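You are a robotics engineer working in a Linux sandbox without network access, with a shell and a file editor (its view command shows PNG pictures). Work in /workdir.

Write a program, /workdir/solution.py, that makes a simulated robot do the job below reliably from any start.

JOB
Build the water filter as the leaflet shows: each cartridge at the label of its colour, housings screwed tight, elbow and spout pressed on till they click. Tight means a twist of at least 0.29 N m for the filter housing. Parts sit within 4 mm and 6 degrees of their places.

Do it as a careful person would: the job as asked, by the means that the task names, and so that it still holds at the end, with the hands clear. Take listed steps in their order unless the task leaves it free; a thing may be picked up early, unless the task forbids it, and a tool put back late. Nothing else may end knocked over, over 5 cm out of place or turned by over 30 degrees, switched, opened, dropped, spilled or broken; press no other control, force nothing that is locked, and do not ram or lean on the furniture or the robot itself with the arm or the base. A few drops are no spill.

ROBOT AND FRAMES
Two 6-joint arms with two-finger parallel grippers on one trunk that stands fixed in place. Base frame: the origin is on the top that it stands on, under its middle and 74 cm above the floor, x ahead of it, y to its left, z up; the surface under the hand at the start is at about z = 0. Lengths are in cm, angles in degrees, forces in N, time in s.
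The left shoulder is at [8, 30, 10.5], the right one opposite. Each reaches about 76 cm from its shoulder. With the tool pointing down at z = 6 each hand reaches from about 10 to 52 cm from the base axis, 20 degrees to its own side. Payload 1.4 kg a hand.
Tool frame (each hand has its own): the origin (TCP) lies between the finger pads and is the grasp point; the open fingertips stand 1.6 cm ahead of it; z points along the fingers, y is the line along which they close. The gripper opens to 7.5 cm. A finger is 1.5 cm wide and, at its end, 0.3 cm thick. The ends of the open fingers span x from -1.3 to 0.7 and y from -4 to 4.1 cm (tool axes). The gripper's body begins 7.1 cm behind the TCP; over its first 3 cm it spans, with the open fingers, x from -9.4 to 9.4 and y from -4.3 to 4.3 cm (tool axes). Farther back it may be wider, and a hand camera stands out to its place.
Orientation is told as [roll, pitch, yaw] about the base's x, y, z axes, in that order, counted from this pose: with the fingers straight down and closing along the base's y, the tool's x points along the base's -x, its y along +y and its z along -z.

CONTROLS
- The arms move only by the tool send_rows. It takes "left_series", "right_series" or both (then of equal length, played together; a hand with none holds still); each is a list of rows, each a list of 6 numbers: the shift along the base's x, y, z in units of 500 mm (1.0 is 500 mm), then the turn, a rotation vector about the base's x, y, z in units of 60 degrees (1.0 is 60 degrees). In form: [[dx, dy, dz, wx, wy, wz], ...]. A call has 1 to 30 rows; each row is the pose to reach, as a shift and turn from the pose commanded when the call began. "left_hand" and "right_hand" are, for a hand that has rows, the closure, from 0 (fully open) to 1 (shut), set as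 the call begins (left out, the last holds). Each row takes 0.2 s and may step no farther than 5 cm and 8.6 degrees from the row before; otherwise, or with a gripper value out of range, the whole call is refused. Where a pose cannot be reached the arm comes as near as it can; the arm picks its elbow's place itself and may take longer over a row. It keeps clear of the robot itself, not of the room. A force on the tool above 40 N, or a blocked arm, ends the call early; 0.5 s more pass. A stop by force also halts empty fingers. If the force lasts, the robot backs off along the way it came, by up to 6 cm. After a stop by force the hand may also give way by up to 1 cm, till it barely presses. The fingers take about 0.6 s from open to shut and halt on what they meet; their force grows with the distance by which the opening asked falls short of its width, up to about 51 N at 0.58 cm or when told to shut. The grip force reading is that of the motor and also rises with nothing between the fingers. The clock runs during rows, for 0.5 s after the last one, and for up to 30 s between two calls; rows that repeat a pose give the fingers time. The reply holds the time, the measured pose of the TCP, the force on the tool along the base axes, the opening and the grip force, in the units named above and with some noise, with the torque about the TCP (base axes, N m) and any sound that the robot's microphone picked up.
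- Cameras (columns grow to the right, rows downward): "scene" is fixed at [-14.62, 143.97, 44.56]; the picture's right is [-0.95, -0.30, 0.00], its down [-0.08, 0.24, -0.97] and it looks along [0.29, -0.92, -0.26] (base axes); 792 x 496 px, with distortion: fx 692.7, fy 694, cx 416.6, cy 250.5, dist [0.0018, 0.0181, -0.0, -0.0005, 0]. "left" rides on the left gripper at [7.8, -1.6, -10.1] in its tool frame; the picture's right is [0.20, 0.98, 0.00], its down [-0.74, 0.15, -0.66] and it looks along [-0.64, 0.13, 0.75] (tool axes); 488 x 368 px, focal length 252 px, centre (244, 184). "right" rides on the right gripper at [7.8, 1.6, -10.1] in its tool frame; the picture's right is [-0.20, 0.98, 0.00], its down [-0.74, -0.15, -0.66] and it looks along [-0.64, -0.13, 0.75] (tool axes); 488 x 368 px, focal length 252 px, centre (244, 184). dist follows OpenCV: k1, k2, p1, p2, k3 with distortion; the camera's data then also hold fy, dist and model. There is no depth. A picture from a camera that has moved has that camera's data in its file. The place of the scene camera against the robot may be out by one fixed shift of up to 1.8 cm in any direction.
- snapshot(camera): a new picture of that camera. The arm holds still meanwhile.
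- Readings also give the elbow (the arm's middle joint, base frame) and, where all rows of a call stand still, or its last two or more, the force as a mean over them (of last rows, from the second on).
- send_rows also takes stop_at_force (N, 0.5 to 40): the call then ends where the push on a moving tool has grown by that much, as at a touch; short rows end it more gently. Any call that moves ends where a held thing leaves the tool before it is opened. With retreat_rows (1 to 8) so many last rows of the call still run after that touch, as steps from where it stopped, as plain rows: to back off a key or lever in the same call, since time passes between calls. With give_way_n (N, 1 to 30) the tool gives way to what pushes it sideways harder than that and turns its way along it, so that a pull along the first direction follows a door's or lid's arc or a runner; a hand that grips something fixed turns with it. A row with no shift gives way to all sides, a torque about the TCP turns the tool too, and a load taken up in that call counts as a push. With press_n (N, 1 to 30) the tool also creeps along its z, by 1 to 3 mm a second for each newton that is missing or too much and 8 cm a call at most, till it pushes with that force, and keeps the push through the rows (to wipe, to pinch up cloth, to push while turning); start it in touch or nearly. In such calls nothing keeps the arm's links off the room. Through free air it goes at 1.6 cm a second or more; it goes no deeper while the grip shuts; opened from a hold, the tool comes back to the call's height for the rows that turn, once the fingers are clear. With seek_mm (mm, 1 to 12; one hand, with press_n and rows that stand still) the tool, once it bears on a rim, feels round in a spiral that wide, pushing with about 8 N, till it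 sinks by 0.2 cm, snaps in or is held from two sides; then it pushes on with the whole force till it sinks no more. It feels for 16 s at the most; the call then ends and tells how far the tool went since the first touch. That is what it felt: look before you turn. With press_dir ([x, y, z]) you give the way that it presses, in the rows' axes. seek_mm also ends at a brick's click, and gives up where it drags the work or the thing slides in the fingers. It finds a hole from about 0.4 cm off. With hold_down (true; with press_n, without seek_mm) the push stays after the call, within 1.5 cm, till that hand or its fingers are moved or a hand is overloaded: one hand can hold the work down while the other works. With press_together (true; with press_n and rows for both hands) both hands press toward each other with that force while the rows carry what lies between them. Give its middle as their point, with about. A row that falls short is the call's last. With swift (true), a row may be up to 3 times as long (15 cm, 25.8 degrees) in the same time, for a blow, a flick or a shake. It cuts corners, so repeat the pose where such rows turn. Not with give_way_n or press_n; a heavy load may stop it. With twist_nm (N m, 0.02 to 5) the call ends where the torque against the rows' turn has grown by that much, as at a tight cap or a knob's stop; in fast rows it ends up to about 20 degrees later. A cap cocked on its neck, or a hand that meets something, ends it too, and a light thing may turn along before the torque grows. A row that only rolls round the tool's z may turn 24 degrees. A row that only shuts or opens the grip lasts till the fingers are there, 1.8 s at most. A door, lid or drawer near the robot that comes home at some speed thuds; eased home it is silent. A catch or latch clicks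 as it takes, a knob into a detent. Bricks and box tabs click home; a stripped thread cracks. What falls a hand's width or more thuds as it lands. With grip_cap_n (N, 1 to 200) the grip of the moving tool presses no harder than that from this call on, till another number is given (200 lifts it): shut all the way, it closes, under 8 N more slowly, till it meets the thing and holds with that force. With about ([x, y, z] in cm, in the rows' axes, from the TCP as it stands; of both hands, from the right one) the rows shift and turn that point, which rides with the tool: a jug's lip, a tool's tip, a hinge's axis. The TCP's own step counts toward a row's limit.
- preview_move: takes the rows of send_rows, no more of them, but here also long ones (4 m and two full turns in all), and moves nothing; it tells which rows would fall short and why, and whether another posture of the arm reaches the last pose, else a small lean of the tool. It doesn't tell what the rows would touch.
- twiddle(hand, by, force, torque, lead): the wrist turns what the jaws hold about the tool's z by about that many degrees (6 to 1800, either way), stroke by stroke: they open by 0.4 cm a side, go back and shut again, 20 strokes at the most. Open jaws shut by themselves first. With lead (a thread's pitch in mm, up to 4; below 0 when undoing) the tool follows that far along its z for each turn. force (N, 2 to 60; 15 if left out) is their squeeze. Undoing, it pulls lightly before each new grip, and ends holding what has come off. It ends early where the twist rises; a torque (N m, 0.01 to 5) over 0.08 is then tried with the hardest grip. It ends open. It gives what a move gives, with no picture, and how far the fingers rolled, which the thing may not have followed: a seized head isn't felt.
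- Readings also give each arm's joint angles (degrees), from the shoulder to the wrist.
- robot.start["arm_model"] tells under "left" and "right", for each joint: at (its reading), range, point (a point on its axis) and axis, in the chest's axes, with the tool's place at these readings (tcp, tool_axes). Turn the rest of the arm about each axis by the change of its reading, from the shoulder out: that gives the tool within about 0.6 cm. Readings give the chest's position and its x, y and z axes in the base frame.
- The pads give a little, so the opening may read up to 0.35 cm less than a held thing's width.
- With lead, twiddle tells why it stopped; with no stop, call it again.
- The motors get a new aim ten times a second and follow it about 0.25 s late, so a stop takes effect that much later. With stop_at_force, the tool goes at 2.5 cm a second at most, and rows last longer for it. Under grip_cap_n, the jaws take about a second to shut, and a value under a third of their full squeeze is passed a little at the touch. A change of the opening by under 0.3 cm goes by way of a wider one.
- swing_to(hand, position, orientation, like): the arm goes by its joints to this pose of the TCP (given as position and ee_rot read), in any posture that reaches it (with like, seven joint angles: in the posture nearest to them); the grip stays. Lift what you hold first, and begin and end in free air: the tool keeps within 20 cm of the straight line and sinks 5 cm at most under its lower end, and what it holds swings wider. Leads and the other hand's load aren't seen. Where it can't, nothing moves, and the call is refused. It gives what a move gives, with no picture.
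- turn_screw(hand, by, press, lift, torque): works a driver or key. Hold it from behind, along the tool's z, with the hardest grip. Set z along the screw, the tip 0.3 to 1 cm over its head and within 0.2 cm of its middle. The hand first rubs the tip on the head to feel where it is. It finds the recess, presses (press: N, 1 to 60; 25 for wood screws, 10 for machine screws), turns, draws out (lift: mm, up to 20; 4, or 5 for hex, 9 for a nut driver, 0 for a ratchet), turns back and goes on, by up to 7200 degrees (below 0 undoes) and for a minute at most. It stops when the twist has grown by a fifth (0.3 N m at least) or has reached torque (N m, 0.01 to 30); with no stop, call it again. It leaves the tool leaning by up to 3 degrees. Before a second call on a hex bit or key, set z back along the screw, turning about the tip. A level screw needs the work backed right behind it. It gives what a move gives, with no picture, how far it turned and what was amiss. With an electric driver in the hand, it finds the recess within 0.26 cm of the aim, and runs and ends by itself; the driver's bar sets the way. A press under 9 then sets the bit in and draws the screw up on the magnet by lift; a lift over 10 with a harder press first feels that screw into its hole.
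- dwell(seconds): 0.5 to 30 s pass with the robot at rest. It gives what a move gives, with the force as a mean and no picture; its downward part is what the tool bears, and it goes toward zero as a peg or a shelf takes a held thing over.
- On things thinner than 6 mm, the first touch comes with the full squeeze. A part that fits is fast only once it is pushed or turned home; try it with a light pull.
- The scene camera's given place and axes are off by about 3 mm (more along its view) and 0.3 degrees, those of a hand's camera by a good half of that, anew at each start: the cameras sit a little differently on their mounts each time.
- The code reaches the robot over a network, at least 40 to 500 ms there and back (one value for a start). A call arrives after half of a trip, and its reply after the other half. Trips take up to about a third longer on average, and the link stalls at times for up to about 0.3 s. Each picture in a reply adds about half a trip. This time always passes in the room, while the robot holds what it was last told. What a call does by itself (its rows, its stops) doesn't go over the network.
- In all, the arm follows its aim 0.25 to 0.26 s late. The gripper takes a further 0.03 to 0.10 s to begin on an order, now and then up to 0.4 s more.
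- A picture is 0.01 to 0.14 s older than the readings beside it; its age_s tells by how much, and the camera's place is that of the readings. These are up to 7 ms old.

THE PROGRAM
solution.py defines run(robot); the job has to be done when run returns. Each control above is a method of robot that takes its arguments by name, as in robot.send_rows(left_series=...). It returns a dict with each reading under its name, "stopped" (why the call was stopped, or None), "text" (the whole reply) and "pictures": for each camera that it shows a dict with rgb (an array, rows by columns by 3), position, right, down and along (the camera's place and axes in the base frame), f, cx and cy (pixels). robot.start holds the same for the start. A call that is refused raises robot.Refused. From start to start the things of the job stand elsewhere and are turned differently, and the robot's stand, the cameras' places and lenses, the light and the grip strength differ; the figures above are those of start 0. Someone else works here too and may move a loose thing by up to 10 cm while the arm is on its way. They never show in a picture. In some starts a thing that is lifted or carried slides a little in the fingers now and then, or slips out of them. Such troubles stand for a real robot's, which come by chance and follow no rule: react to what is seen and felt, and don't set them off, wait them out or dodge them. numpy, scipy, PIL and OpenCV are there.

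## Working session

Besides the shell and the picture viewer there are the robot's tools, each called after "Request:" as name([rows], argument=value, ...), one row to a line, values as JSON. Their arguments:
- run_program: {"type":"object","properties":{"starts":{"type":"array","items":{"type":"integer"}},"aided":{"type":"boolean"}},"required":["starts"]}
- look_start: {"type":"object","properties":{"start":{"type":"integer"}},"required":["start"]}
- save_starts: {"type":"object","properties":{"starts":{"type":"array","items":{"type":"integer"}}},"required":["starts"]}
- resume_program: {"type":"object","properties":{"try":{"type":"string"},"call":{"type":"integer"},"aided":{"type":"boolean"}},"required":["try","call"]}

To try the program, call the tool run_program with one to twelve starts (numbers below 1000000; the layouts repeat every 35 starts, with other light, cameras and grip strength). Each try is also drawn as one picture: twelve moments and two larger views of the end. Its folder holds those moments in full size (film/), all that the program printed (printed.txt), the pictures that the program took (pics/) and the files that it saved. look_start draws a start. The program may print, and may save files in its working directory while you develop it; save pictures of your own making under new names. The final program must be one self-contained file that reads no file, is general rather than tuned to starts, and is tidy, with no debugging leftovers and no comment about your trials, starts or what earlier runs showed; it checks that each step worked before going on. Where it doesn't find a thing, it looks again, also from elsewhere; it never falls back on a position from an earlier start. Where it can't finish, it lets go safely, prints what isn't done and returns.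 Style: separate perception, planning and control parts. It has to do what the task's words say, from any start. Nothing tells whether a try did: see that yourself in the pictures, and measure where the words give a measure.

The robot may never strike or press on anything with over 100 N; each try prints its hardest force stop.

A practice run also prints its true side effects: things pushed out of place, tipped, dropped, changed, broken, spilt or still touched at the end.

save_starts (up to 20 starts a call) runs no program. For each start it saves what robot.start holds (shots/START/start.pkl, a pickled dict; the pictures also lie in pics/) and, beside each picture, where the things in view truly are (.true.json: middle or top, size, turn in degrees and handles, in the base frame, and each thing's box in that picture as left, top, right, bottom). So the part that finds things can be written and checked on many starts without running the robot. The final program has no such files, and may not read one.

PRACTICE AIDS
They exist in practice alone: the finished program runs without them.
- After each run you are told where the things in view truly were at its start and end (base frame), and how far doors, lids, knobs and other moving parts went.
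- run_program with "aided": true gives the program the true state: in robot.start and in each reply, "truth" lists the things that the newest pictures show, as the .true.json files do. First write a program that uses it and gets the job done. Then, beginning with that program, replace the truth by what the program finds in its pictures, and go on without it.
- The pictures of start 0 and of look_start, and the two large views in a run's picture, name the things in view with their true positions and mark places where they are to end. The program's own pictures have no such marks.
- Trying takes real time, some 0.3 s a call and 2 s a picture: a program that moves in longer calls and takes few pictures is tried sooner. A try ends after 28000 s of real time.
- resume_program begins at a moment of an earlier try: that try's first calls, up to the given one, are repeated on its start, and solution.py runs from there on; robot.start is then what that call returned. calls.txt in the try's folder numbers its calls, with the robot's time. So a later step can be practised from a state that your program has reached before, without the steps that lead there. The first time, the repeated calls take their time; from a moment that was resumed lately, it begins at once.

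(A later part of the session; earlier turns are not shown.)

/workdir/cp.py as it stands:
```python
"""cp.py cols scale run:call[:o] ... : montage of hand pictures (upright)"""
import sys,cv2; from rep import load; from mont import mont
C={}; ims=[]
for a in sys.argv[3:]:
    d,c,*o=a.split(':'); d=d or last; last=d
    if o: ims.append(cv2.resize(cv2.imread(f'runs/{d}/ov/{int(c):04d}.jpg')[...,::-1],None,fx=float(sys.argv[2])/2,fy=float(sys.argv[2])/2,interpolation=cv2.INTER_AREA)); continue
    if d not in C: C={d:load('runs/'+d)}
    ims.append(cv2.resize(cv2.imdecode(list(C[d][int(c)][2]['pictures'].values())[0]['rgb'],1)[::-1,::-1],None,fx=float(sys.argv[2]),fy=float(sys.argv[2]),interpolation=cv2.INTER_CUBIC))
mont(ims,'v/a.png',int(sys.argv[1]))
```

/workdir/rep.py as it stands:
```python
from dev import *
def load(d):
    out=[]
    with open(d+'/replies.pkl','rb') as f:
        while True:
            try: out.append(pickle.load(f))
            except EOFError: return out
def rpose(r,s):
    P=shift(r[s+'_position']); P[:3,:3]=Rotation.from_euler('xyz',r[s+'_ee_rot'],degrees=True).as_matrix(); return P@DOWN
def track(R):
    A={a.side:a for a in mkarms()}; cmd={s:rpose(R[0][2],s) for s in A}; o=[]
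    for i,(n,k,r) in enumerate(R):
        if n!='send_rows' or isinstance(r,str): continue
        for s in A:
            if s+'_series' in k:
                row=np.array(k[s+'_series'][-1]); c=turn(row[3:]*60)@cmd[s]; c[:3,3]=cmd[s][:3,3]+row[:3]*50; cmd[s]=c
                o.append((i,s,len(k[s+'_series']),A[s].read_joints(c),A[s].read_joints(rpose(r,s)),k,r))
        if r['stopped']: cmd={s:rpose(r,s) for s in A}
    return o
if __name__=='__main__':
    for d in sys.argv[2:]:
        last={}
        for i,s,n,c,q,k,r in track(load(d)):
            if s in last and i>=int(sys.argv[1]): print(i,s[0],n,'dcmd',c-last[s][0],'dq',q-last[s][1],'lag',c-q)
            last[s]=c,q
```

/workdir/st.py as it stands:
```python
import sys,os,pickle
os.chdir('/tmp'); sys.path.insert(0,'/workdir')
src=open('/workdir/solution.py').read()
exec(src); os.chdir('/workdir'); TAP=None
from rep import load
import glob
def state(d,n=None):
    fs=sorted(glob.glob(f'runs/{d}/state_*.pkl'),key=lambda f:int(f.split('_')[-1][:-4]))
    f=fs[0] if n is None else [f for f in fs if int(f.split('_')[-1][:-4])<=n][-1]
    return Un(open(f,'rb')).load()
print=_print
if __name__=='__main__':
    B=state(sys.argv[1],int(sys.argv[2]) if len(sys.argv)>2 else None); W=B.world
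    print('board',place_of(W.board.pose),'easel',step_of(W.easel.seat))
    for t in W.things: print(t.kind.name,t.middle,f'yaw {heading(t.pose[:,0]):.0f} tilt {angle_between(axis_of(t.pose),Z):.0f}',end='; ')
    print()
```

View /workdir/v/a.png

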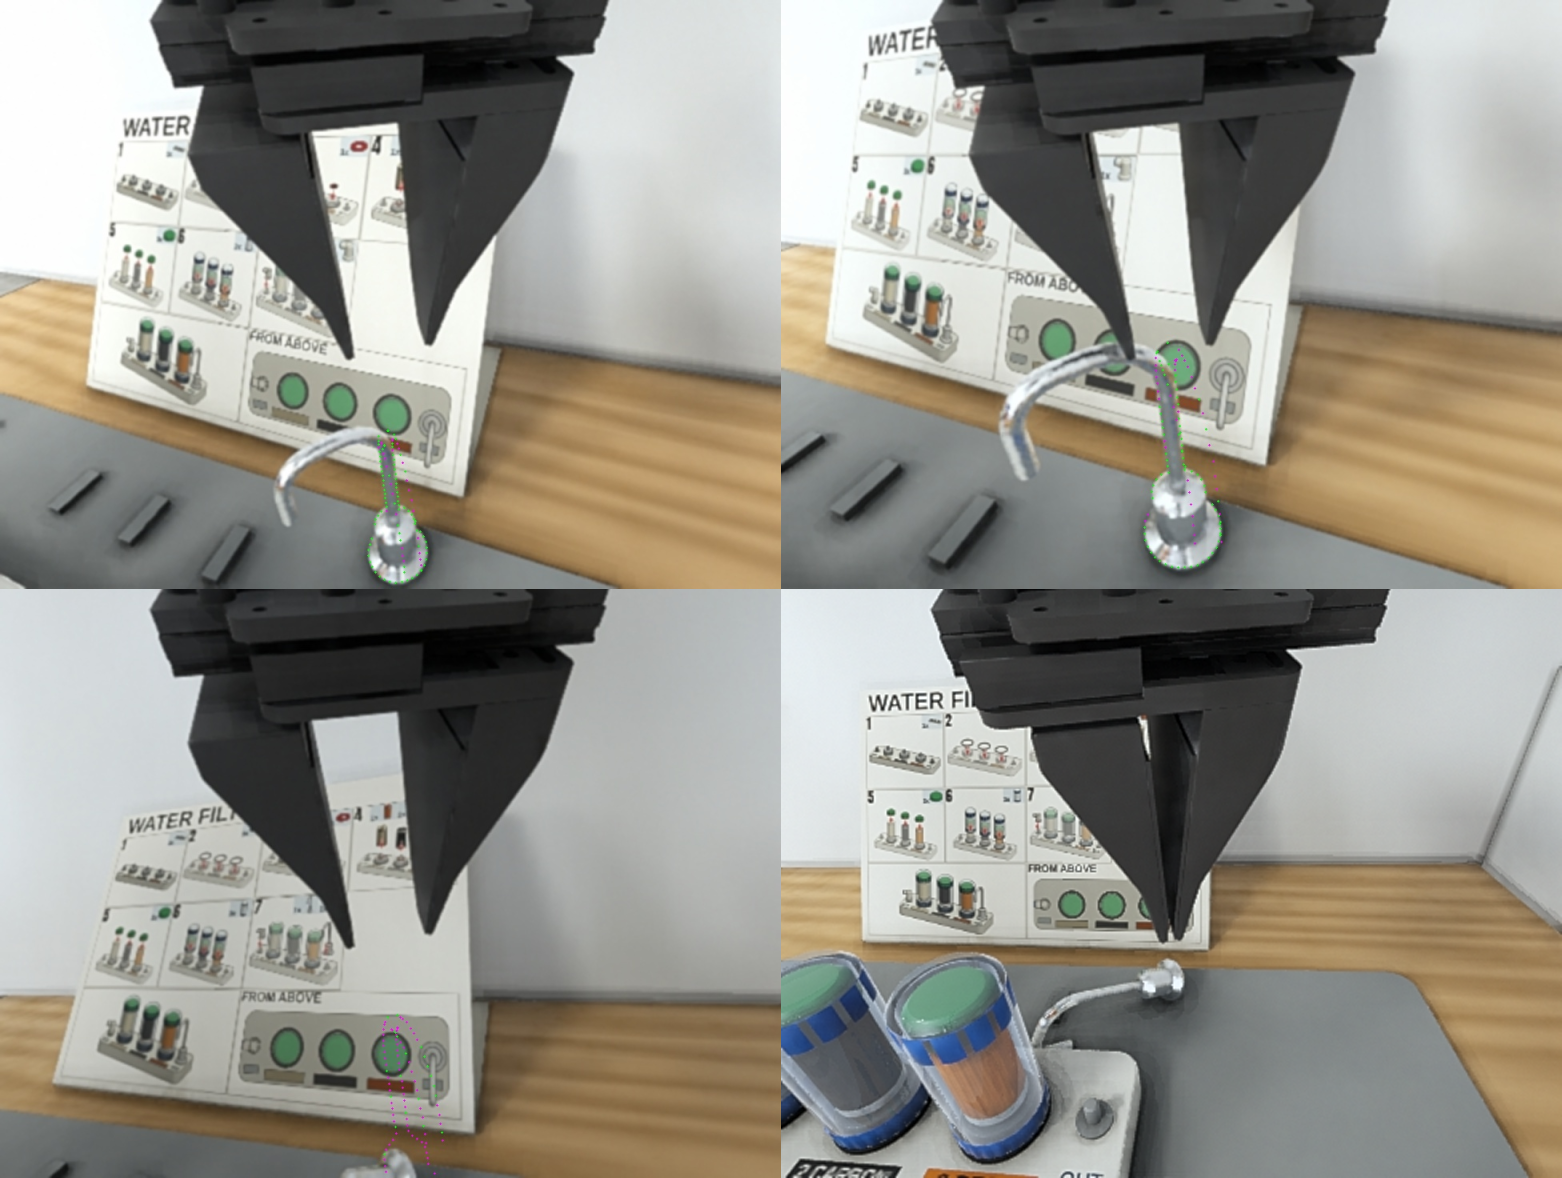

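```bash
cd /workdir; python st.py 024_start112 | tr ';' '\n' | grep spout; python st.py 024_start112 653 | tr ';' '\n' | grep spout;  python st.py 019_start7 | tr ';' '\n' | grep spout; grep -n "spout" runs/024_start112/log.txt | head -8 | cut -c1-160; grep -n "MOVE" runs/024_start112/log.txt | cut -c1-140; echo; grep -n "ADVANCE spout\|MOVE spout\|Trying\|SLIDE spout\|SITS spout" runs/024_start109/log.txt runs/024_start110/log.txt -h | cut -c1-150
```

```text
 spout [ 48.9  -22.18   7.07] yaw -58 tilt 0
 spout [ 48.88 -22.19   7.07] yaw -58 tilt 0
 spout [ 48.82 -22.15   7.08] yaw -126 tilt 0
1034:=== ADVANCE spout 1 call 653 cpu 39
1036:MOVE spout right tilt 20 cost 2.0 [ 48.88 -22.19   7.07] -> [ 33.61 -18.25   4.29] OUT
1040:   fit spout sup 0.70 n 74 moved [-0.02  0.16  0.12] turn 0.8 tilt 0.3 at [ 47.17 -23.1    7.2 ]
1043:   fit spout sup 0.64 n 70 moved [-0.13  0.03  0.18] turn 1.3 tilt 0.5 at [ 47.07 -23.16   7.28]
1049:PRINT Trying again: the spout isn't in the fingers.
1052:=== ADVANCE spout 1 call 665 cpu 40
1054:MOVE spout right tilt 40 cost 4.5 [ 48.79 -22.05   7.24] -> [ 33.61 -18.26   4.28] OUT
1057:   fit spout sup 0.28 n 24 moved [-0.03 -0.12  0.01] turn 0.3 tilt 0.4 at [ 47.12 -23.26   7.1 ]
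42:MOVE seal left tilt -0 cost 0.6 [25.59 19.53  1.69] -> [33.59  4.41  3.87] station 1
87:MOVE seal left tilt 10 cost 1.2 [44.46 19.49  1.66] -> [33.62 -3.85  3.79] station 2
131:MOVE seal left tilt 30 cost 2.8 [35.03 19.5   1.68] -> [ 33.54 -12.41   3.81] station 3
175:MOVE washer left tilt 10 cost 1.6 [45.02  3.5   1.64] -> [33.6   4.52  5.68] station 1
232:MOVE washer right tilt 10 cost 1.2 [ 45.07 -11.47   1.65] -> [33.58 -4.04  5.75] station 2
274:MOVE washer right tilt -0 cost 1.6 [45.08 -3.94  1.65] -> [ 33.62 -12.32   5.63] station 3
316:MOVE cream cartridge left tilt 12 cost 1.4 [38.15 27.14  4.69] -> [33.44  4.46  6.18] station 1
356:MOVE black cartridge left tilt 57 cost 9.0 [50.47 43.72  1.89] -> [33.63 -3.92  6.14] station 2
405:MOVE orange cartridge left tilt 35 cost 3.2 [22.53 29.72  4.69] -> [ 33.63 -12.31   6.17] station 3
451:MOVE cap left tilt 18 cost 2.1 [ 13.57 -14.92   0.92] -> [33.54  4.39 13.41] station 1
491:MOVE cap right tilt 27 cost 2.4 [23.84 -1.19  1.61] -> [33.63 -3.99 13.44] station 2
504:MOVE cap left tilt 27 cost 2.5 [ 24.01 -14.83   1.61] -> [33.61 -4.   13.44] station 2
551:MOVE cap left tilt 36 cost 3.2 [24.72  1.45  1.88] -> [ 33.71 -12.34  13.39] station 3
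595:MOVE housing right tilt 35 cost 3.0 [ 44.7  -31.17   6.4 ] -> [33.62  4.43  5.02] station 1
723:MOVE housing right tilt 35 cost 3.3 [ 21.43 -42.64   6.42] -> [33.66 -3.91  5.02] station 2
870:MOVE housing right tilt 35 cost 2.9 [ 36.33 -29.98   6.41] -> [ 33.54 -12.4    5.07] station 3
975:MOVE elbow left tilt 40 cost 5.6 [44.08  8.77  2.39] -> [33.65 10.25  4.33] IN
1036:MOVE spout right tilt 20 cost 2.0 [ 48.88 -22.19   7.07] -> [ 33.61 -18.25   4.29] OUT
1054:MOVE spout right tilt 40 cost 4.5 [ 48.79 -22.05   7.24] -> [ 33.61 -18.26   4.28] OUT

1041:=== ADVANCE spout 1 call 622 cpu 43
1043:MOVE spout left tilt 20 cost 1.8 [42.28  1.59  7.07] -> [23.97  4.62  4.42] OUT
1086:  SLIDE spout False [-0.12 -0.15  2.44]
1096:  SLIDE spout False [0.22 0.09 2.5 ]
1106:  SLIDE spout False [0.28 0.18 2.55]
1116:  SLIDE spout False [0.21 0.16 2.57]
1126:  SLIDE spout False [0.4  0.45 2.53]
1136:  SLIDE spout False [0.41 0.49 2.56]
1148:  SLIDE spout False [0.07 0.19 0.91]
1160:  SLIDE spout False [-0.08 -0.63  1.  ]
1170:  SLIDE spout False [-0.45 -0.1   2.58]
1227:  SLIDE spout False [0.21 0.24 2.61]
1237:  SLIDE spout False [0.2  0.37 2.59]
1247:  SLIDE spout False [0.13 0.34 2.63]
1257:  SLIDE spout False [0.21 0.14 2.57]
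1267:  SLIDE spout False [0.24 0.24 2.58]
1277:  SLIDE spout False [0.23 0.14 2.56]
1287:  SLIDE spout False [0.27 0.16 2.54]
1297:  SLIDE spout False [0.11 0.22 2.55]
1307:  SLIDE spout False [0.09 0.19 2.55]
1369:  SLIDE spout False [-1.06 -0.3   1.19]
1380:  SLIDE spout False [ 0.14 -0.04  1.19]
1392:  SLIDE spout False [-0.17 -0.21  1.05]
1404:  SLIDE spout False [-0.44  0.01  1.01]
1413:  SLIDE spout False [-0.32 -0.16  0.76]
1420:  SLIDE spout True [-0.42 -0.12  0.76]
1436:PRINT Trying again: the spout doesn't sit right.
1437:=== ADVANCE spout 1 call 825 cpu 51
1448:MOVE spout right tilt 115 cost 8.4 [14.54 -0.96  1.57] -> [ 27.18 -10.05   3.51] None
1475:=== ADVANCE spout 1 call 853 cpu 58
1477:MOVE spout right tilt 60 cost 7.4 [ 31.74 -13.98   1.87] -> [ 34.  -22.    0.7] None
1499:=== ADVANCE spout 1 call 869 cpu 60
1501:MOVE spout right tilt 20 cost 2.5 [ 34.84 -21.87   7.28] -> [24.09  4.45  4.26] OUT
1567:  SLIDE spout False [ 0.15 -0.11  1.35]
1575:  SLIDE spout True [-0.05  0.21 -0.14]
1591:   SITS spout True [ 0.02  0.08 -0.01  2.32  0.6  -3.66]
1017:=== ADVANCE spout 1 call 629 cpu 46
1019:MOVE spout left tilt 20 cost 2.3 [42.17  1.64  7.05] -> [36.  26.   0.7] None
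1042:=== ADVANCE spout 1 call 646 cpu 48
1044:MOVE spout left tilt 20 cost 3.8 [35.97 25.96  6.95] -> [18.6  29.34  4.35] OUT
1118:  SLIDE spout False [-1.16 -3.35  2.69]
1135:  SLIDE spout False [ 0.3   0.33 -1.67]
1152:  SLIDE spout False [ 0.11  0.47 -3.36]
1168:  SLIDE spout False [ 0.38  0.49 -3.86]
1185:  SLIDE spout False [ 0.07 -0.   -4.4 ]
1188:PRINT Trying again: the left arm has met something.
1197:=== ADVANCE spout 1 call 736 cpu 52
1199:MOVE spout left tilt -0 cost 2.2 [37.31 26.05  9.22] -> [36.  36.   0.7] None
1206:PRINT Trying again: the spout has moved.
1209:=== ADVANCE spout 1 call 742 cpu 53
1211:MOVE spout left tilt 10 cost 12.6 [37.35 26.25  7.7 ] -> [18.38 29.51  4.22] OUT
1226:PRINT Trying again: the left arm was stopped in row 8 (left hand): the held thing left the tool; the commanded pose is now the measured one.
1229:=== ADVANCE spout 1 call 755 cpu 55
1259:PRINT Trying again: no way is found to mount the spout.
1260:=== ADVANCE spout 1 call 780 cpu 65
1262:MOVE spout left tilt -95 cost 10.3 [46.2  33.05  1.66] -> [ 27.33 -20.29   2.69] None
1290:=== ADVANCE spout 1 call 802 cpu 70
1311:PRINT Trying again: no way is found to mount the spout.
1312:=== ADVANCE spout 1 call 820 cpu 80
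1314:MOVE spout left tilt -56 cost 10.5 [ 32.2  -16.69   1.83] -> [ 30.  -12.    0.7] None
1338:=== ADVANCE spout 1 call 838 cpu 82
1340:MOVE spout left tilt 30 cost 7.6 [ 29.74 -12.     7.16] -> [18.61 29.55  4.25] OUT
1406:  SLIDE spout False [0.05 0.02 1.48]
1414:  SLIDE spout True [-0.15 -0.01 -0.1 ]
1430:   SITS spout True [ 0.11 -0.16  0.06 -0.48 -1.28  2.52]
```

```bash
cd /workdir; cat src/g2_find.py; cat src/f_detect.py
```

```text
from g_track import *
# ======================================================================================
# Perception 6: finding things anywhere on the table
# ======================================================================================


def colour_maps(world, view):
    """How much each pixel looks like each colour, judged against the board under the same light."""
    logs = np.log(view.rgb + 10)
    ground = view.project(carry(world.board.pose, grid(range(-30, 31, 2), range(-56, 57, 2), [0])))
    light = logs.mean(2)
    light -= np.median(np.append(pick(light, ground[view.shows(ground)]), np.median(light)))
    red, _, blue = np.moveaxis(logs - logs[..., 1:2] - world.casts[view.arm], 2, 0)
    grey = ramp(np.maximum(np.abs(red), np.abs(blue + 0.01)), 0.16, 0.08)
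    return {"white": ramp(light, 0.12, 0.3) * grey, "black": ramp(light, -0.35, -0.7) * grey,
            "cream": ramp(light, 0.0, 0.25) * ramp(blue, -0.27, -0.2),
            "orange": ramp(blue, -0.5, -0.7), "green": ramp(red, -0.15, -0.35) * ramp(blue, -0.1, -0.25),
            "red": ramp(red + blue, 0.15, 0.4), "blue": np.sqrt(ramp(blue - red, 0.04, 0.4)),
            "shiny": ramp(cv2.morphologyEx(light, cv2.MORPH_GRADIENT, np.ones((3, 3))), 0.06, 0.2) * grey}


MARKINGS = {  # points of each thing that show a colour
    MANIFOLD: {"white": grid(np.linspace(-15, 15, 8), (-2, 4), [0]), "orange": grid((6, 8.4, 10.8), [-4], [0]),
               "black": grid((-2.5, 0, 2.5), [-4], [0])},
    HOUSING: {"blue": lathe([(2.6, 0.7), (2.6, 9.8)], count=10)},
    **{kind: {kind.name.split()[0]: lathe([(1.2, 1.8), (1.2, 4), (1.2, 6.2)], count=6)} for kind in CARTRIDGES},
    CAP: {"green": circle(1.8, 1.0, count=10)}, WASHER: {"red": circle(1.0, 0.25, count=8)},
    SEAL: {"black": circle(2.65, 0.25, count=16)}, SPOUT: {"shiny": lathe([(1.6, 0.4), (0.9, 3.1)], count=8)},
    ELBOW: {"white": grid((0, -1.2), [0], [2.35])}}


def stances(kind):
    """The ways in which a thing may rest on even ground with its middle over the origin: standing, and lying."""
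    if kind is MANIFOLD:
        return [shift(Z * MANIFOLD_DEPTH) @ turn(Z, np.arange(0, 360, 5))]
    if kind in RINGS:
        return [shift([0 * Z, (REST_TOP - BOARD_TOP) * Z])]
    laid = turn(Z, np.arange(0, 180, 15)) @ kind.on_its_side
    return [turn(Z, np.arange(0, 360, 10) if kind is ELBOW else [0])] + [laid] * kind.may_lie


def falls(kind):
    """The ways in which a part may come to rest after a fall, with its markings over the origin."""
    tilts = [20, 40] + [65, 90] * (kind not in RINGS) + [115] * (kind is HOUSING)
    poses = turn(Z, np.arange(0, 360, 30))[:, None] @ turn(Y, tilts)
    poses = np.vstack([*poses, turn(Y, [0, 180] if kind in (CAP, HOUSING) else [0])])
    if not kind.round:
        poses = np.vstack(turn(Z, np.arange(0, 360, 15))[:, None] @ turn(X if kind is ELBOW else Y, [0, -95, 95]))
    shape = [solid.cloud() for solid in kind.solids] + [circle(kind.radius, 0)]
    offsets = carry(poses, np.vstack(list(MARKINGS[kind].values()))).mean(1)
    offsets[:, 2] = carry(poses, np.vstack(shape))[..., 2].min(1)
    return shift(-offsets) @ poses


class Space:
    """The space over the table as small cubes, and the colours that some views show in them."""
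    SIZE = 0.5

    def __init__(self, world, views):
        self.world, self.views = world, views
        self.maps = [{name: np.uint8(255 * image) for name, image in colour_maps(world, view).items()}
                     for view in views]
        x, y, _ = place_of(world.board.pose)
        self.ground = np.stack(np.meshgrid(np.arange(-4, x + 38, self.SIZE), np.arange(y - 60, y + 62, self.SIZE), 0.0,
                                           indexing="ij"), -1)[:, :, 0]
        self.ground[..., 2] = np.minimum(world.floor(self.ground), BOARD_TOP)
        self.free = np.min([solid.distance(self.ground + 2 * Z) for solid in world.fixtures()], 0) > 0.5
        self.levels = np.arange(0.25, 13, self.SIZE)
        self.shape = (len(self.levels), *self.free.shape)
        self.sight = [self.sighted(view) for view in views]

    def sighted(self, view):
        """The running numbers of the cubes that a view shows from near enough, and those of their pixels."""
        numbers = np.zeros(self.shape, np.int32)
        for layer, level in zip(numbers, self.levels):
            cubes = self.ground + Z * level
            pixels = view.project(cubes)
            seen = view.shows(pixels) & (norm(cubes - view.eye) < 65)
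            layer[:] = np.where(seen, np.round(pixels) @ [1, view.size[0]], -1)
        seen = np.flatnonzero(numbers >= 0).astype(np.int32)
        return seen, numbers.ravel()[seen]

    def votes(self, colour, masks):
        """For each cube, the share of the views in which it has this colour."""
        total, count = np.zeros((2, np.prod(self.shape)), np.float32)
        for maps, mask, (cubes, pixels) in zip(self.maps, masks, self.sight):
            image = np.float32(maps[colour]) / 255
            patches = cv2.dilate(image, np.ones((3, 3))) - 0.8 * cv2.blur(image, (91, 91))
            total[cubes] += (np.maximum(patches, 0) * (1 - mask)).ravel()[pixels]
            count[cubes] += (1 - mask).ravel()[pixels]
        return (total / (count + 0.7)).reshape(self.shape)

    def colouring(self, thing):
        """The share of a thing's markings that show their colours."""
        shares = [0.0]
        for view, maps in zip(self.views, self.maps):
            for colour, points in MARKINGS[thing.kind].items() if showing([view], thing) else []:
                pixels = view.project(carry(thing.pose, points))
                shares += list(pick(maps[colour], pixels[view.shows(pixels, self.world.hidden(view, thing))]) / 255)
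        return np.mean(shares)

    def candidates(self, kind, count, fallen):
        """The poses at which a thing's markings find most of their colours, with that share."""
        world, ground = self.world, self.ground.copy()
        known = [world.easel] + [thing for thing in world.things if kind is not MANIFOLD]
        clouds = {thing: [solid.cloud() for solid in thing.solids()] for thing in known}
        if fallen:
            ground[world.over_manifold(ground), 2] = world.manifold.pose[2, 3]
            if kind not in (CARTRIDGES[0], ELBOW):
                clouds[world.manifold] = [carry(world.manifold.pose, label) for label in LABELS]
        masks = [view.cover(itertools.chain(*clouds.values()), 2) for view in self.views]
        votes = {colour: self.votes(colour, masks) / len(MARKINGS[kind]) for colour in MARKINGS[kind]}
        taken = [norm((ground - thing.middle)[..., :2]) < thing.kind.radius for thing in world.loose()]
        free, found = self.free & ~np.any(taken, 0), []
        for poses in shift([0 * Z, BOSS_TOP * Z])[:, None] @ falls(kind) if fallen else stances(kind):
            merit = np.zeros((len(poses), *self.shape[1:]), np.float32)
            for colour, points in MARKINGS[kind].items():
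                for own, offsets in zip(merit, np.round(carry(poses, points) / self.SIZE - 0.5 * Z).astype(int)):
                    for x, y, z in offsets:
                        own += np.roll(votes[colour][np.clip(z, 0, self.shape[0] - 1)], (-x, -y), (0, 1)) / len(points)
            best, merit = merit.argmax(0), merit.max(0) * free
            for _ in range(count):
                at = np.unravel_index(merit.argmax(), merit.shape)
                found.append((merit[at], shift(ground[at]) @ poses[best[at]]))
                merit[norm((ground - ground[at])[..., :2]) < min(kind.radius + 1.5, 5)] = 0
        return found


def showing(views, thing):
    """The views that show a thing from near enough."""
    corners = np.vstack([solid.cloud() for solid in thing.solids()])
    return [view for view in views
            if norm(thing.middle - view.eye) < 60 and view.shows(view.project(corners)).mean() > 0.2]


def standings(world, kind, pose):
    """What a thing seen at about this pose may truly be: turned round, or leaning on the board's edge."""
    middle = carry(pose, [Z * kind.height / 2])[0]
    yaws = {ELBOW: range(0, 360, 30), SPOUT: range(0, 360, 15), HOUSING: (0, 180) if lying(pose) else [0]}
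    rests = [pose] if kind is MANIFOLD or lying(pose) else world.rests(kind, pose, 1.5)
    for rest, yaw in itertools.product(rests, yaws.get(kind, [0])):
        start = rest if kind is SPOUT else shift((middle - carry(rest, [Z * kind.height / 2])[0]) * [1, 1, 0]) @ rest
        yield about(middle, turn(Z, yaw)) @ start if lying(pose) else start @ turn(Z, yaw)


def examine(world, views, kind, pose, fallen):
    """The best fit of a thing whose markings show at about this pose."""
    thing = Thing(kind, world.landmark(kind, pose))
    views = showing(views, thing)
    masks = [world.hidden(view, thing) for view in views]
    guesses = standings(world, kind, pose)
    if fallen:
        guesses = falls(kind)
        guesses = shift(place_of(pose - guesses[norm(turn_of(guesses @ inverse(pose))).argmin()])) @ guesses
    starts, fits = [], []
    for guess in guesses:
        trials = around(guess, 1.5, 11)
        merit = sum((rank_poses(view, kind.contours, guess, trials, mask) for view, mask in zip(views, masks)),
                    np.zeros(len(trials)))
        starts.append((merit.max(), trials[merit.argmax()]))
    for _, start in sorted(starts, key=lambda pair: -pair[0])[:12]:
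        for reaches in ((6, 4), (3, 2)):
            mark = adrift(kind, start) if fallen else world.landmark(kind, start)
            fit = fit_body(views, kind.contours, mark.expected, mark.stiffness, masks, start, reaches)
            start = fit.pose
        fits.append(fit)
    return max(fits, key=lambda fit: fit.count * fit.support)


def find_easel(world, views):
    """The leaflet's stand, which is behind the board."""
    easel = Thing(EASEL, world.board, shift([19, 0, 0]))
    trials = shift(grid(np.arange(-3, 3.1, 0.4), np.arange(-12, 12.1, 0.4), [0])) @ easel.pose
    merit = sum(rank_poses(view, EASEL.contours, easel.pose, trials, whole=True) for view in views)
    easel.rest_on(world.board, trials[merit.argmax()])
    fit = fit_body(views, EASEL.contours, easel.pose, tether(easel.pose, [1, 1, 0.1, 0.3, 0.3, 2]))
    easel.rest_on(world.board, fit.pose)
    return easel


def is_gone(world, views, thing):
    views, stiffness = showing(views, thing), leash(thing.kind, thing.pose, [0.3, 0.3, 0.15, 1, 1, 2])
    masks = [world.hidden(view, thing) for view in views]
    fit = fit_body(views, thing.kind.contours, thing.pose, stiffness, masks, reaches=(5, 3, 2))
    return fit.support < 0.25 * thing.kind.clarity and fit.extent > 40


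def follow_manifold(world, views):
    """Find the manifold again if it has been pushed or turned a little."""
    manifold = world.manifold
    trials = np.vstack([around(manifold.pose @ turn(Z, yaw), 3.5) for yaw in range(-20, 21, 2)])
    stiffness = tether(manifold.pose, [0.5, 0.5, 0.15, 1, 1, 2])
    fit = refit(world, showing(views, manifold), manifold, manifold.pose, stiffness, trials)
    ends = np.array([X * INLET, X * OUTLET])
    if convincing(fit, MANIFOLD) and norm(carry(fit.pose, ends) - carry(manifold.pose, ends)).max() > 0.5:
        manifold.rest_on(world.landmark(MANIFOLD, fit.pose), fit.pose)


def take_stock(world, views):
    """Check what is known against some views, and find in them what is missing."""
    world.easel = world.easel or find_easel(world, views)
    world.glimpsed_at = None
    space = Space(world, views)
    if world.manifold:
        follow_manifold(world, views)
    if not world.manifold or is_gone(world, views, world.manifold):
        mounted = [thing for thing in world.things if thing.host is world.manifold]
        world.things = [thing for thing in world.things if thing not in mounted and thing is not world.manifold]
        found = discover(world, space, MANIFOLD)
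        if not found:
            world.things += mounted
            return
        world.manifold = found[0]
        for thing in mounted:
            thing.host = world.manifold
        world.things += mounted
    world.things = [thing for thing in world.things if thing is world.manifold or not is_gone(world, views, thing)]
    for step in world.steps:
        if step.part and step.part not in world.things:
            step.part, step.tight, step.clicked = None, False, False
    for step in world.open_steps():
        if step.kind in world.missing() and not step.part and world.lost_at is not None:
            thing = Thing(step.kind, world.manifold, step.seat.copy())
            fit = fit_at_seat(world, showing(views, thing), thing, step)
            colouring = space.colouring(Thing(step.kind, adrift(step.kind, fit.pose)))
            if fit.support > 0.55 * step.kind.clarity and fit.count > 15 and colouring > 0.3:
                enter(world, thing, step, fit.pose)
                world.things.append(thing)
    for least in (0.3, 0.13):
        for kind in MARKINGS:
            discover(world, space, kind, least)
        chart(world, views, [world.manifold] + world.loose())
        if not world.missing():
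            break
        space = Space(world, views)


def discover(world, space, kind, least=0.13):
    """Add the missing things of a kind whose colours and outline, taken together, show at least so well."""
    wanted, rated = world.missing().count(kind), []
    if not wanted:
        return []
    cases = [False] if world.as_laid_out or kind is MANIFOLD else [False, True]
    candidates = [(*pair, fallen) for fallen in cases for pair in space.candidates(kind, wanted + 3, fallen)]
    for colouring, pose, fallen in sorted(candidates, key=lambda candidate: -candidate[0]):
        if sum(rating > 0.8 * colouring for rating, _ in rated) >= wanted or colouring < least:
            break
        fit = examine(world, space.views, kind, pose, fallen)
        thing = Thing(kind, world.landmark(kind, fit.pose))
        rating = colouring * (1.25 * fit.support / kind.clarity - 0.25)
        twins = [pair for pair in rated if norm(pair[1].middle - thing.middle) < 1.7 * kind.radius]
        if kind in RINGS and abs(fit.pose[2, 2]) < 0.7:
            continue
        if fit.witnesses < 2 or fit.support < (0.6 if fallen else 0.48) * kind.clarity:
            if fit.witnesses and rating > least and world.glimpsed_at is None:
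                world.glimpsed_at = thing.middle
        elif rating > max([least] + [other for other, _ in twins]):
            rated = [pair for pair in rated if pair not in twins] + [(rating, thing)]
    found = [thing for _, thing in sorted(rated, key=lambda pair: -pair[0])[:wanted]]
    world.things += found
    return found
from e_world import *
# ======================================================================================
# Perception 4: the board, and what it tells of the arms and their cameras
# ======================================================================================


def find_board(view):
    """The drying board in a picture of the scene camera, by its border and the rings on its rests; or None."""
    rings = [Silhouette(circle(2.9, REST_TOP + 0.2, at), DARKER, 0.5) for at in SEAL_RESTS]
    rings += [Silhouette(circle(1.4, REST_TOP + 0.2, at), REDDER) for at in WASHER_RESTS]
    candidates = shift(grid(np.arange(20, 50, 0.6), np.arange(-45, 45, 0.6), [0]))
    merit = np.zeros(len(candidates))
    for y in (-30, 0, 30):
        near = np.abs(candidates[:, 1, 3] - y) <= 15
        merit[near] = sum(rank_poses(view, contours, shift([35, y, 0]), candidates[near], whole=True)
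                          for contours in (BOARD.contours, rings))
    pose = candidates[merit.argmax()]
    fit = fit_body([view], BOARD.contours + rings, pose, tether(pose, [1, 1, 0.5, 0.1, 0.1, 0.2]))
    if fit.support < 0.2:
        return None
    pose = shift(place_of(fit.pose) * [1, 1, 0])
    return Thing(BOARD, Landmark(pose, pose, tether(pose, [1.5, 1.5, 0.02, 0.02, 0.02, 0.3])))


def calibrate_mount(view):
    """Find how a hand's camera sits on its mount from where it shows the open fingers."""
    arm = view.arm
    outline = polyline(FINGER_OUTLINE, 0.3) + Y * arm.opening / 2
    fingers = [Border(carry(inverse(arm.mount), (outline * [1, way, 1])[::-way]), DARKER) for way in (-1, 1)]
    fit = fit_body([view], fingers, view.pose, tether(np.eye(4), [0.15, 0.15, 0.25, 0.17, 0.17, 0.17]),
                   reaches=(14, 10, 7, 4, 3, 2))
    if fit.support > 0.5:
        arm.mount = arm.mount @ inverse(fit.pose) @ view.pose


def calibrate_on_board(world, views):
    """Find the arms' errors from how the board's border lies in the hands' pictures."""
    board, atlas = world.board, world.atlas
    for arm in world.arms:
        own = [view for view in views if view.arm is arm]
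        rng = np.random.default_rng(0)
        mean, spread = arm.errors, Arm.ERROR_SPREAD
        for blur in (9, 7, 5, 4, 3):
            trials = mean + spread * rng.standard_normal((500, len(mean)))
            merit = np.zeros(len(trials))
            for view in own:
                seeming = view.pose @ inverse(arm.tool(view.joints, trials) @ arm.mount) @ board.pose
                merit += rank_poses(view, BOARD.contours, board.pose, seeming, blur=blur, whole=True)
            best = trials[np.argsort(-merit)[:25]]
            mean, spread = best.mean(0), best.std(0)
        arm.errors = mean
    earlier = list(atlas.sightings)
    for reach in (10, 7, 5, 3):
        atlas.sightings = list(earlier)
        for view in views:
            view.refresh()
            fit = fit_body([view], BOARD.contours, board.pose, tether(board.pose, np.full(6, 0.1 * reach)),
                           reaches=(reach, 0.7 * reach))
            if fit.count > 5:
                atlas.note(board.host, view, fit)
        atlas.adjust((10, 4, 2))
    for view in views:
        view.refresh()


def colour_casts(world, views):
    """The hue in which each hand's camera shows the grey board."""
    samples = {arm: [] for arm in world.arms}
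    for view in views:
        pixels = view.project(carry(world.board.pose, grid(range(-14, 15), range(-40, 41), [BOARD_TOP])))
        logs = np.log(pick(view.rgb, pixels[view.shows(pixels)]) + 10)
        samples[view.arm].append(logs - logs[:, 1:2])
    return {arm: np.median(np.vstack(own), 0) for arm, own in samples.items()}
```

```bash
cd /workdir; W=150 ./ll 024_start109 1041 1097; echo; W=150 ./ll 024_start110 1017 1120
```

```text
=== ADVANCE spout 1 call 622 cpu 43
 mem 257 MB wall 39
MOVE spout left tilt 20 cost 1.8 [42.28 1.59 7.07] -> [23.97 4.62 4.42] OUT
#623 t1053 l n17 {left_hand: 0.67} [39.77,0.9,19.17] F [-7.2,6.2,-5.7] w 2.36 0.0 
#624s fit spout sup 0.71 n 72 moved [ 0. -0.11 0. ] turn 0.7 tilt 0.3
#625 t1055 l n8 [40.82,1.27,13.99] F [-2.6,1.1,0.1] w 2.36 0.1 
#626s fit spout sup 0.77 n 80 moved [ 0.08 0.08 -0.01] turn 0.5 tilt 0.2
#627 t1057 l n4 [41.73,1.51,11.93] F [-2.1,0.4,0.0] w 2.36 0.1 
#628 t1058 l n3 [41.85,1.44,11.27] F [1.0,-1.7,1.8] w 2.36 0.1 
#629 t1059 l n2 [41.94,1.51,11.27] F [-4.7,3.5,-3.6] w 2.36 0.1 
#630 t1060 l n3 {grip_cap_n: 200,left_hand: 1.0} [41.9,1.52,11.31] F [-1.5,-0.1,0.5] w 0.7 60.0 
#631 t1061 l n2 {left_hand: 1.0} [41.91,1.52,11.3] F [-0.9,0.7,-0.7] w 0.7 59.9 
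#632 t1063 l n6 [41.84,1.6,13.6] F [-3.5,3.9,-3.1] w 0.69 59.7 
#633s fit spout sup 0.74 n 74 moved [ 0.22 0.08 -1.5 ] turn 1.1 tilt 1.8
#634 t1067 l n15 [17.1,7.52,20.0] F [0.6,-3.5,2.0] w 0.69 59.9 
#635s fit spout sup 0.68 n 67 moved [-0.14 0.05 0. ] turn 0.5 tilt 0.6
 fit manifold sup 0.96 n 180 moved [ 0.01 -0.04 -0.01] turn 0.3 tilt 0.2
#636 t1069 l n6 [23.11,4.43,19.61] F [1.2,-3.7,1.7] w 0.69 60.3 
#637s fit spout sup 0.61 n 59 moved [-0.02 0.06 0. ] turn 2.5 tilt 2.7
 fit manifold sup 0.98 n 72 moved [0.01 0.11 0. ] turn 0.2 tilt 0.1
#638 t1071 l n4 [22.91,4.62,18.65] F [2.6,-2.7,2.5] w 0.69 60.2 
#639 t1072 l n2 [22.93,4.63,18.64] F [1.5,-2.7,1.4] w 0.69 60.2 
#640 t1073 l n2 [22.9,4.68,18.64] F [2.4,-4.2,2.8] w 0.69 60.0 
#641s fit spout sup 0.64 n 62 moved [-0.07 -0.02 0. ] turn 1.2 tilt 1.6
 fit manifold sup 0.99 n 82 moved [-0.03 0.02 0.01] turn 0.2 tilt 0.1
#642 t1074 l n3 [22.5,4.67,18.58] F [1.2,-3.0,4.1] w 0.69 59.8 
#643 t1075 l n2 [22.61,4.74,18.55] F [-1.4,2.6,3.9] w 0.69 60.1 
#644 t1076 l n2 [22.63,4.74,18.54] F [-2.0,-0.6,7.4] w 0.69 59.7 
#645 t1077 l n2 [22.64,4.75,18.55] F [-2.2,0.5,6.0] w 0.69 60.3 
 SETTLE miss 0.30 tol 0.15
#646s fit spout sup 0.61 n 60 moved [-0.04 0.04 0. ] turn 0.4 tilt 0.3
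 fit manifold sup 0.98 n 79 moved [-0.01 0.08 -0.03] turn 0.2 tilt 0.1
 rel before [-0.15 -0.17 2.45] [0. 0.]
#647 t1079 l n4 S15 [22.58,4.84,18.53] F [-0.5,-0.4,8.8] w 0.69 60.1 
#648 t1080 l n4 S15 [22.68,4.67,18.5] F [-1.6,-0.5,13.7] w 0.7 60.1 
#649 t1082 l n3 [22.68,4.62,18.81] F [-0.5,3.8,-3.8] w 0.7 60.2 
#650s fit spout sup 0.68 n 67 moved [-0.29 0.27 -0.01] turn 1.6 tilt 0.2
 SLIDE spout False [-0.12 -0.15 2.44]
 rel before [-0.05 -0.23 2.73] [0.06 0.12]
#651 t1083 l n3 [22.94,4.49,18.58] F [-2.0,-1.4,8.3] w 0.7 59.9 
#652 t1084 l n2 [22.95,4.51,18.58] F [-0.1,-1.6,8.6] w 0.7 60.3 
 SETTLE miss 0.33 tol 0.13
#653 t1086 l n4 S15 [22.93,4.56,18.54] F [-1.5,-1.9,10.9] w 0.7 60.0 
#654 t1087 l n4 S15 [23.14,4.44,18.54] F [-2.3,1.8,9.7] w 0.7 60.2 
#655 t1088 l n3 [23.18,4.43,18.73] F [-0.2,1.8,-3.2] w 0.7 59.8 
#656s fit spout sup 0.64 n 62 moved [-0.35 0.27 -0.02] turn 3.3 tilt 1.9
 SLIDE spout False [0.22 0.09 2.5 ]
 rel before [0.2 0.09 2.66] [-0.02 0.06]

=== ADVANCE spout 1 call 629 cpu 46
 mem 260 MB wall 41
MOVE spout left tilt 20 cost 2.3 [42.17 1.64 7.05] -> [36. 26. 0.7] None
#630 t1142 r n23 [29.21,-30.01,55.82] F [0.8,1.6,1.2] w 3.46 0.0 
#631 t1146 l n18 {left_hand: 0.67} [39.45,1.78,18.17] F [-3.1,4.0,-2.8] w 2.35 0.1 
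#632s fit spout sup 0.74 n 79 moved [ 0.03 -0.25 -0.02] turn 0.4 tilt 0.2
#633 t1148 l n6 [40.92,1.4,13.84] F [0.3,-1.3,1.4] w 2.35 0.1 
#634s fit spout sup 0.74 n 79 moved [ 0.12 0.15 -0.05] turn 0.7 tilt 0.1
#635 t1150 l n4 [41.82,1.54,12.05] F [-0.3,0.2,1.4] w 2.35 0.1 
#636 t1152 l n3 [42.07,1.56,11.39] F [0.3,0.1,2.2] w 2.35 0.0 
#637 t1153 l n3 {grip_cap_n: 200,left_hand: 1.0} [42.09,1.55,11.39] F [-1.3,0.8,0.3] w 0.71 53.1 
#638 t1154 l n2 {left_hand: 1.0} [42.1,1.56,11.39] F [-1.4,0.8,1.2] w 0.71 52.6 
#639 t1156 l n6 [42.03,1.63,13.51] F [-5.4,4.0,-3.3] w 0.71 52.5 
#640s fit spout sup 0.69 n 69 moved [ 0. 0.07 -0. ] turn 1.2 tilt 1.2
#641 t1163 l n27 [36.39,25.55,13.31] F [4.1,-0.6,0.9] w 0.7 53.0 
#642s fit spout sup 0.67 n 68 moved [-0.03 0.04 0. ] turn 0.6 tilt 0.4
#643 t1165 l n5 S15 [36.28,25.7,11.12] F [4.3,-1.1,2.3] w 0.7 52.7 
#644 t1166 l n3 {left_hand: 0.67} [36.32,25.69,11.11] F [1.7,-0.4,0.5] w 2.4 0.1 
#645 t1168 l n5 [36.37,26.85,14.51] F [-4.4,1.1,-3.0] w 2.4 0.1 
#646s fit spout sup 0.65 n 71 moved [-0.07 -0.08 -0.21] turn 0.7 tilt 0.8
=== ADVANCE spout 1 call 646 cpu 48
 mem 260 MB wall 42
MOVE spout left tilt 20 cost 3.8 [35.97 25.96 6.95] -> [18.6 29.34 4.35] OUT
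#647 t1172 l n16 {left_hand: 0.67} [33.85,25.54,18.41] F [-5.4,2.9,-3.8] w 2.4 0.0 
#648 t1176 l n15 {left_hand: 0.67} [36.3,24.03,15.32] F [1.9,-0.3,0.4] w 2.4 0.0 
#649s fit spout sup 0.76 n 81 moved [-0.17 0.22 -0.2 ] turn 0.8 tilt 0.5
#650 t1178 l n4 [35.34,25.17,13.53] F [3.5,-0.7,1.4] w 2.4 0.0 
#651s fit spout sup 0.74 n 82 moved [-0.05 0.27 -0.11] turn 0.6 tilt 0.2
#652 t1180 l n4 [35.35,25.84,11.5] F [2.4,-1.6,0.9] w 2.4 0.0 
#653 t1181 l n3 [35.35,26.16,10.85] F [2.0,-1.4,1.5] w 2.4 0.0 
#654 t1182 l n3 {grip_cap_n: 200,left_hand: 1.0} [35.36,26.17,10.85] F [2.6,-0.7,1.1] w 0.71 53.3 
#655 t1183 l n2 {left_hand: 1.0} [35.36,26.17,10.85] F [2.1,-1.1,0.9] w 0.71 53.1 
#656 t1185 l n5 [35.27,26.2,13.18] F [-0.4,0.6,-0.9] w 0.76 53.0 
#657s fit spout sup 0.41 n 28 moved [-0.22 -0.04 0. ] turn 2.0 tilt 2.3
#658 t1190 l n16 [36.7,8.89,31.1] F [3.7,-3.5,4.6] w 0.76 52.9 
#659 t1194 l n16 [10.03,14.34,14.05] F [-0.2,-1.7,0.6] w 0.76 52.8 
#660s fit spout sup 0.46 n 32 moved [-0.07 0.21 0.01] turn 1.3 tilt 15.7
 fit manifold sup 0.97 n 104 moved [-0.01 0.01 0.01] turn 0.2 tilt 0.1
#661 t1198 l n15 [26.97,18.29,29.88] F [0.2,-2.8,2.3] w 0.76 52.7 
#662 t1202 l n14 [18.27,29.96,18.2] F [0.8,1.1,4.3] w 0.76 52.8 
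#663s fit spout sup 0.52 n 37 moved [ 0.03 -0.12 -0. ] turn 1.8 tilt 1.9
 fit manifold sup 0.64 n 30 moved [-0.01 0.01 0.09] turn 0.3 tilt 0.3
 fit housing sup 0.66 n 28 moved [0.04 0.01 0.07] turn 0.3 tilt 0.3
 fit housing sup 0.66 n 57 moved [0.13 0.08 0.1 ] turn 0.7 tilt 0.6
#664 t1204 l n3 [19.15,29.92,17.95] F [-2.0,-2.6,10.5] w 0.76 52.8 
#665 t1205 l n4 [19.19,29.89,17.94] F [-1.6,0.5,10.7] w 0.76 53.2 
#666 t1207 l n4 [19.36,29.81,17.91] F [-1.3,2.6,8.2] w 0.76 52.8 
#667 t1208 l n4 [19.39,29.9,17.9] F [0.5,-1.2,9.5] w 0.76 53.0 
 SETTLE miss 1.23 tol 0.15
#668s fit spout sup 0.47 n 35 moved [-0.31 -0.16 -0.01] turn 0.9 tilt 3.6
 fit manifold sup 0.65 n 22 moved [-0.14 -0.1 -0.02] turn 0.2 tilt 0.3
 fit housing sup 0.70 n 24 moved [-0.15 -0.05 -0.08] turn 0.5 tilt 0.6
 fit housing sup 0.63 n 47 moved [-0.17 0.01 -0.09] turn 0.3 tilt 0.5
#669 t1211 l n4 [20.47,29.74,17.65] F [0.5,0.4,10.7] w 0.76 53.3 
#670 t1212 l n5 [20.58,29.78,17.64] F [-0.1,-0.9,10.5] w 0.76 53.1 
#671 t1214 l n5 [20.58,29.79,17.64] F [-0.1,-0.4,10.8] w 0.76 52.9 
#672 t1216 l n5 [20.6,29.79,17.63] F [0.9,-0.4,10.1] w 0.76 52.6 
 SETTLE miss 2.63 tol 0.15
#673s fit spout sup 0.33 n 27 moved [-0.26 -0.05 -0.02] turn 0.9 tilt 6.3
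 fit manifold sup 0.89 n 10 moved [-0.23 -0.05 -0.04] turn 0.1 tilt 0.2
 fit housing sup 0.77 n 17 moved [-0.11 -0.12 -0.02] turn 0.9 tilt 1.0
 fit housing sup 0.66 n 37 moved [-0.01 0.01 -0.05] turn 0.4 tilt 0.5
 rel before [-0.8 -2.47 3.25] [0. 0.]
#674 t1219 l n5 S15 [21.23,29.68,17.36] F [0.9,0.1,11.1] w 0.76 53.4 
#675 t1222 l n6 S15 [21.91,29.52,17.03] F [3.0,-0.3,11.8] w 0.76 53.6 
#676 t1223 l n5 [21.81,29.62,17.49] F [-1.1,2.2,-3.5] w 0.76 53.0 
#677s fit spout sup 0.39 n 27 moved [-0.38 -0.14 -0.06] turn 1.0 tilt 7.7
 SLIDE spout False [-1.16 -3.35 2.69]
 rel before [-1.35 -4.14 3.14] [0.25 0.25]
#678 t1226 l n6 [19.66,29.92,16.48] F [1.3,-1.0,0.7] w 0.76 53.3 
```

```bash
cd /workdir; python cp.py 3 1.3 024_start109:626:o :633:o :646:o 024_start110:651:o :657:o :660:o :663:o :668:o 024_start109:656:o
```

```text
(no output)
```

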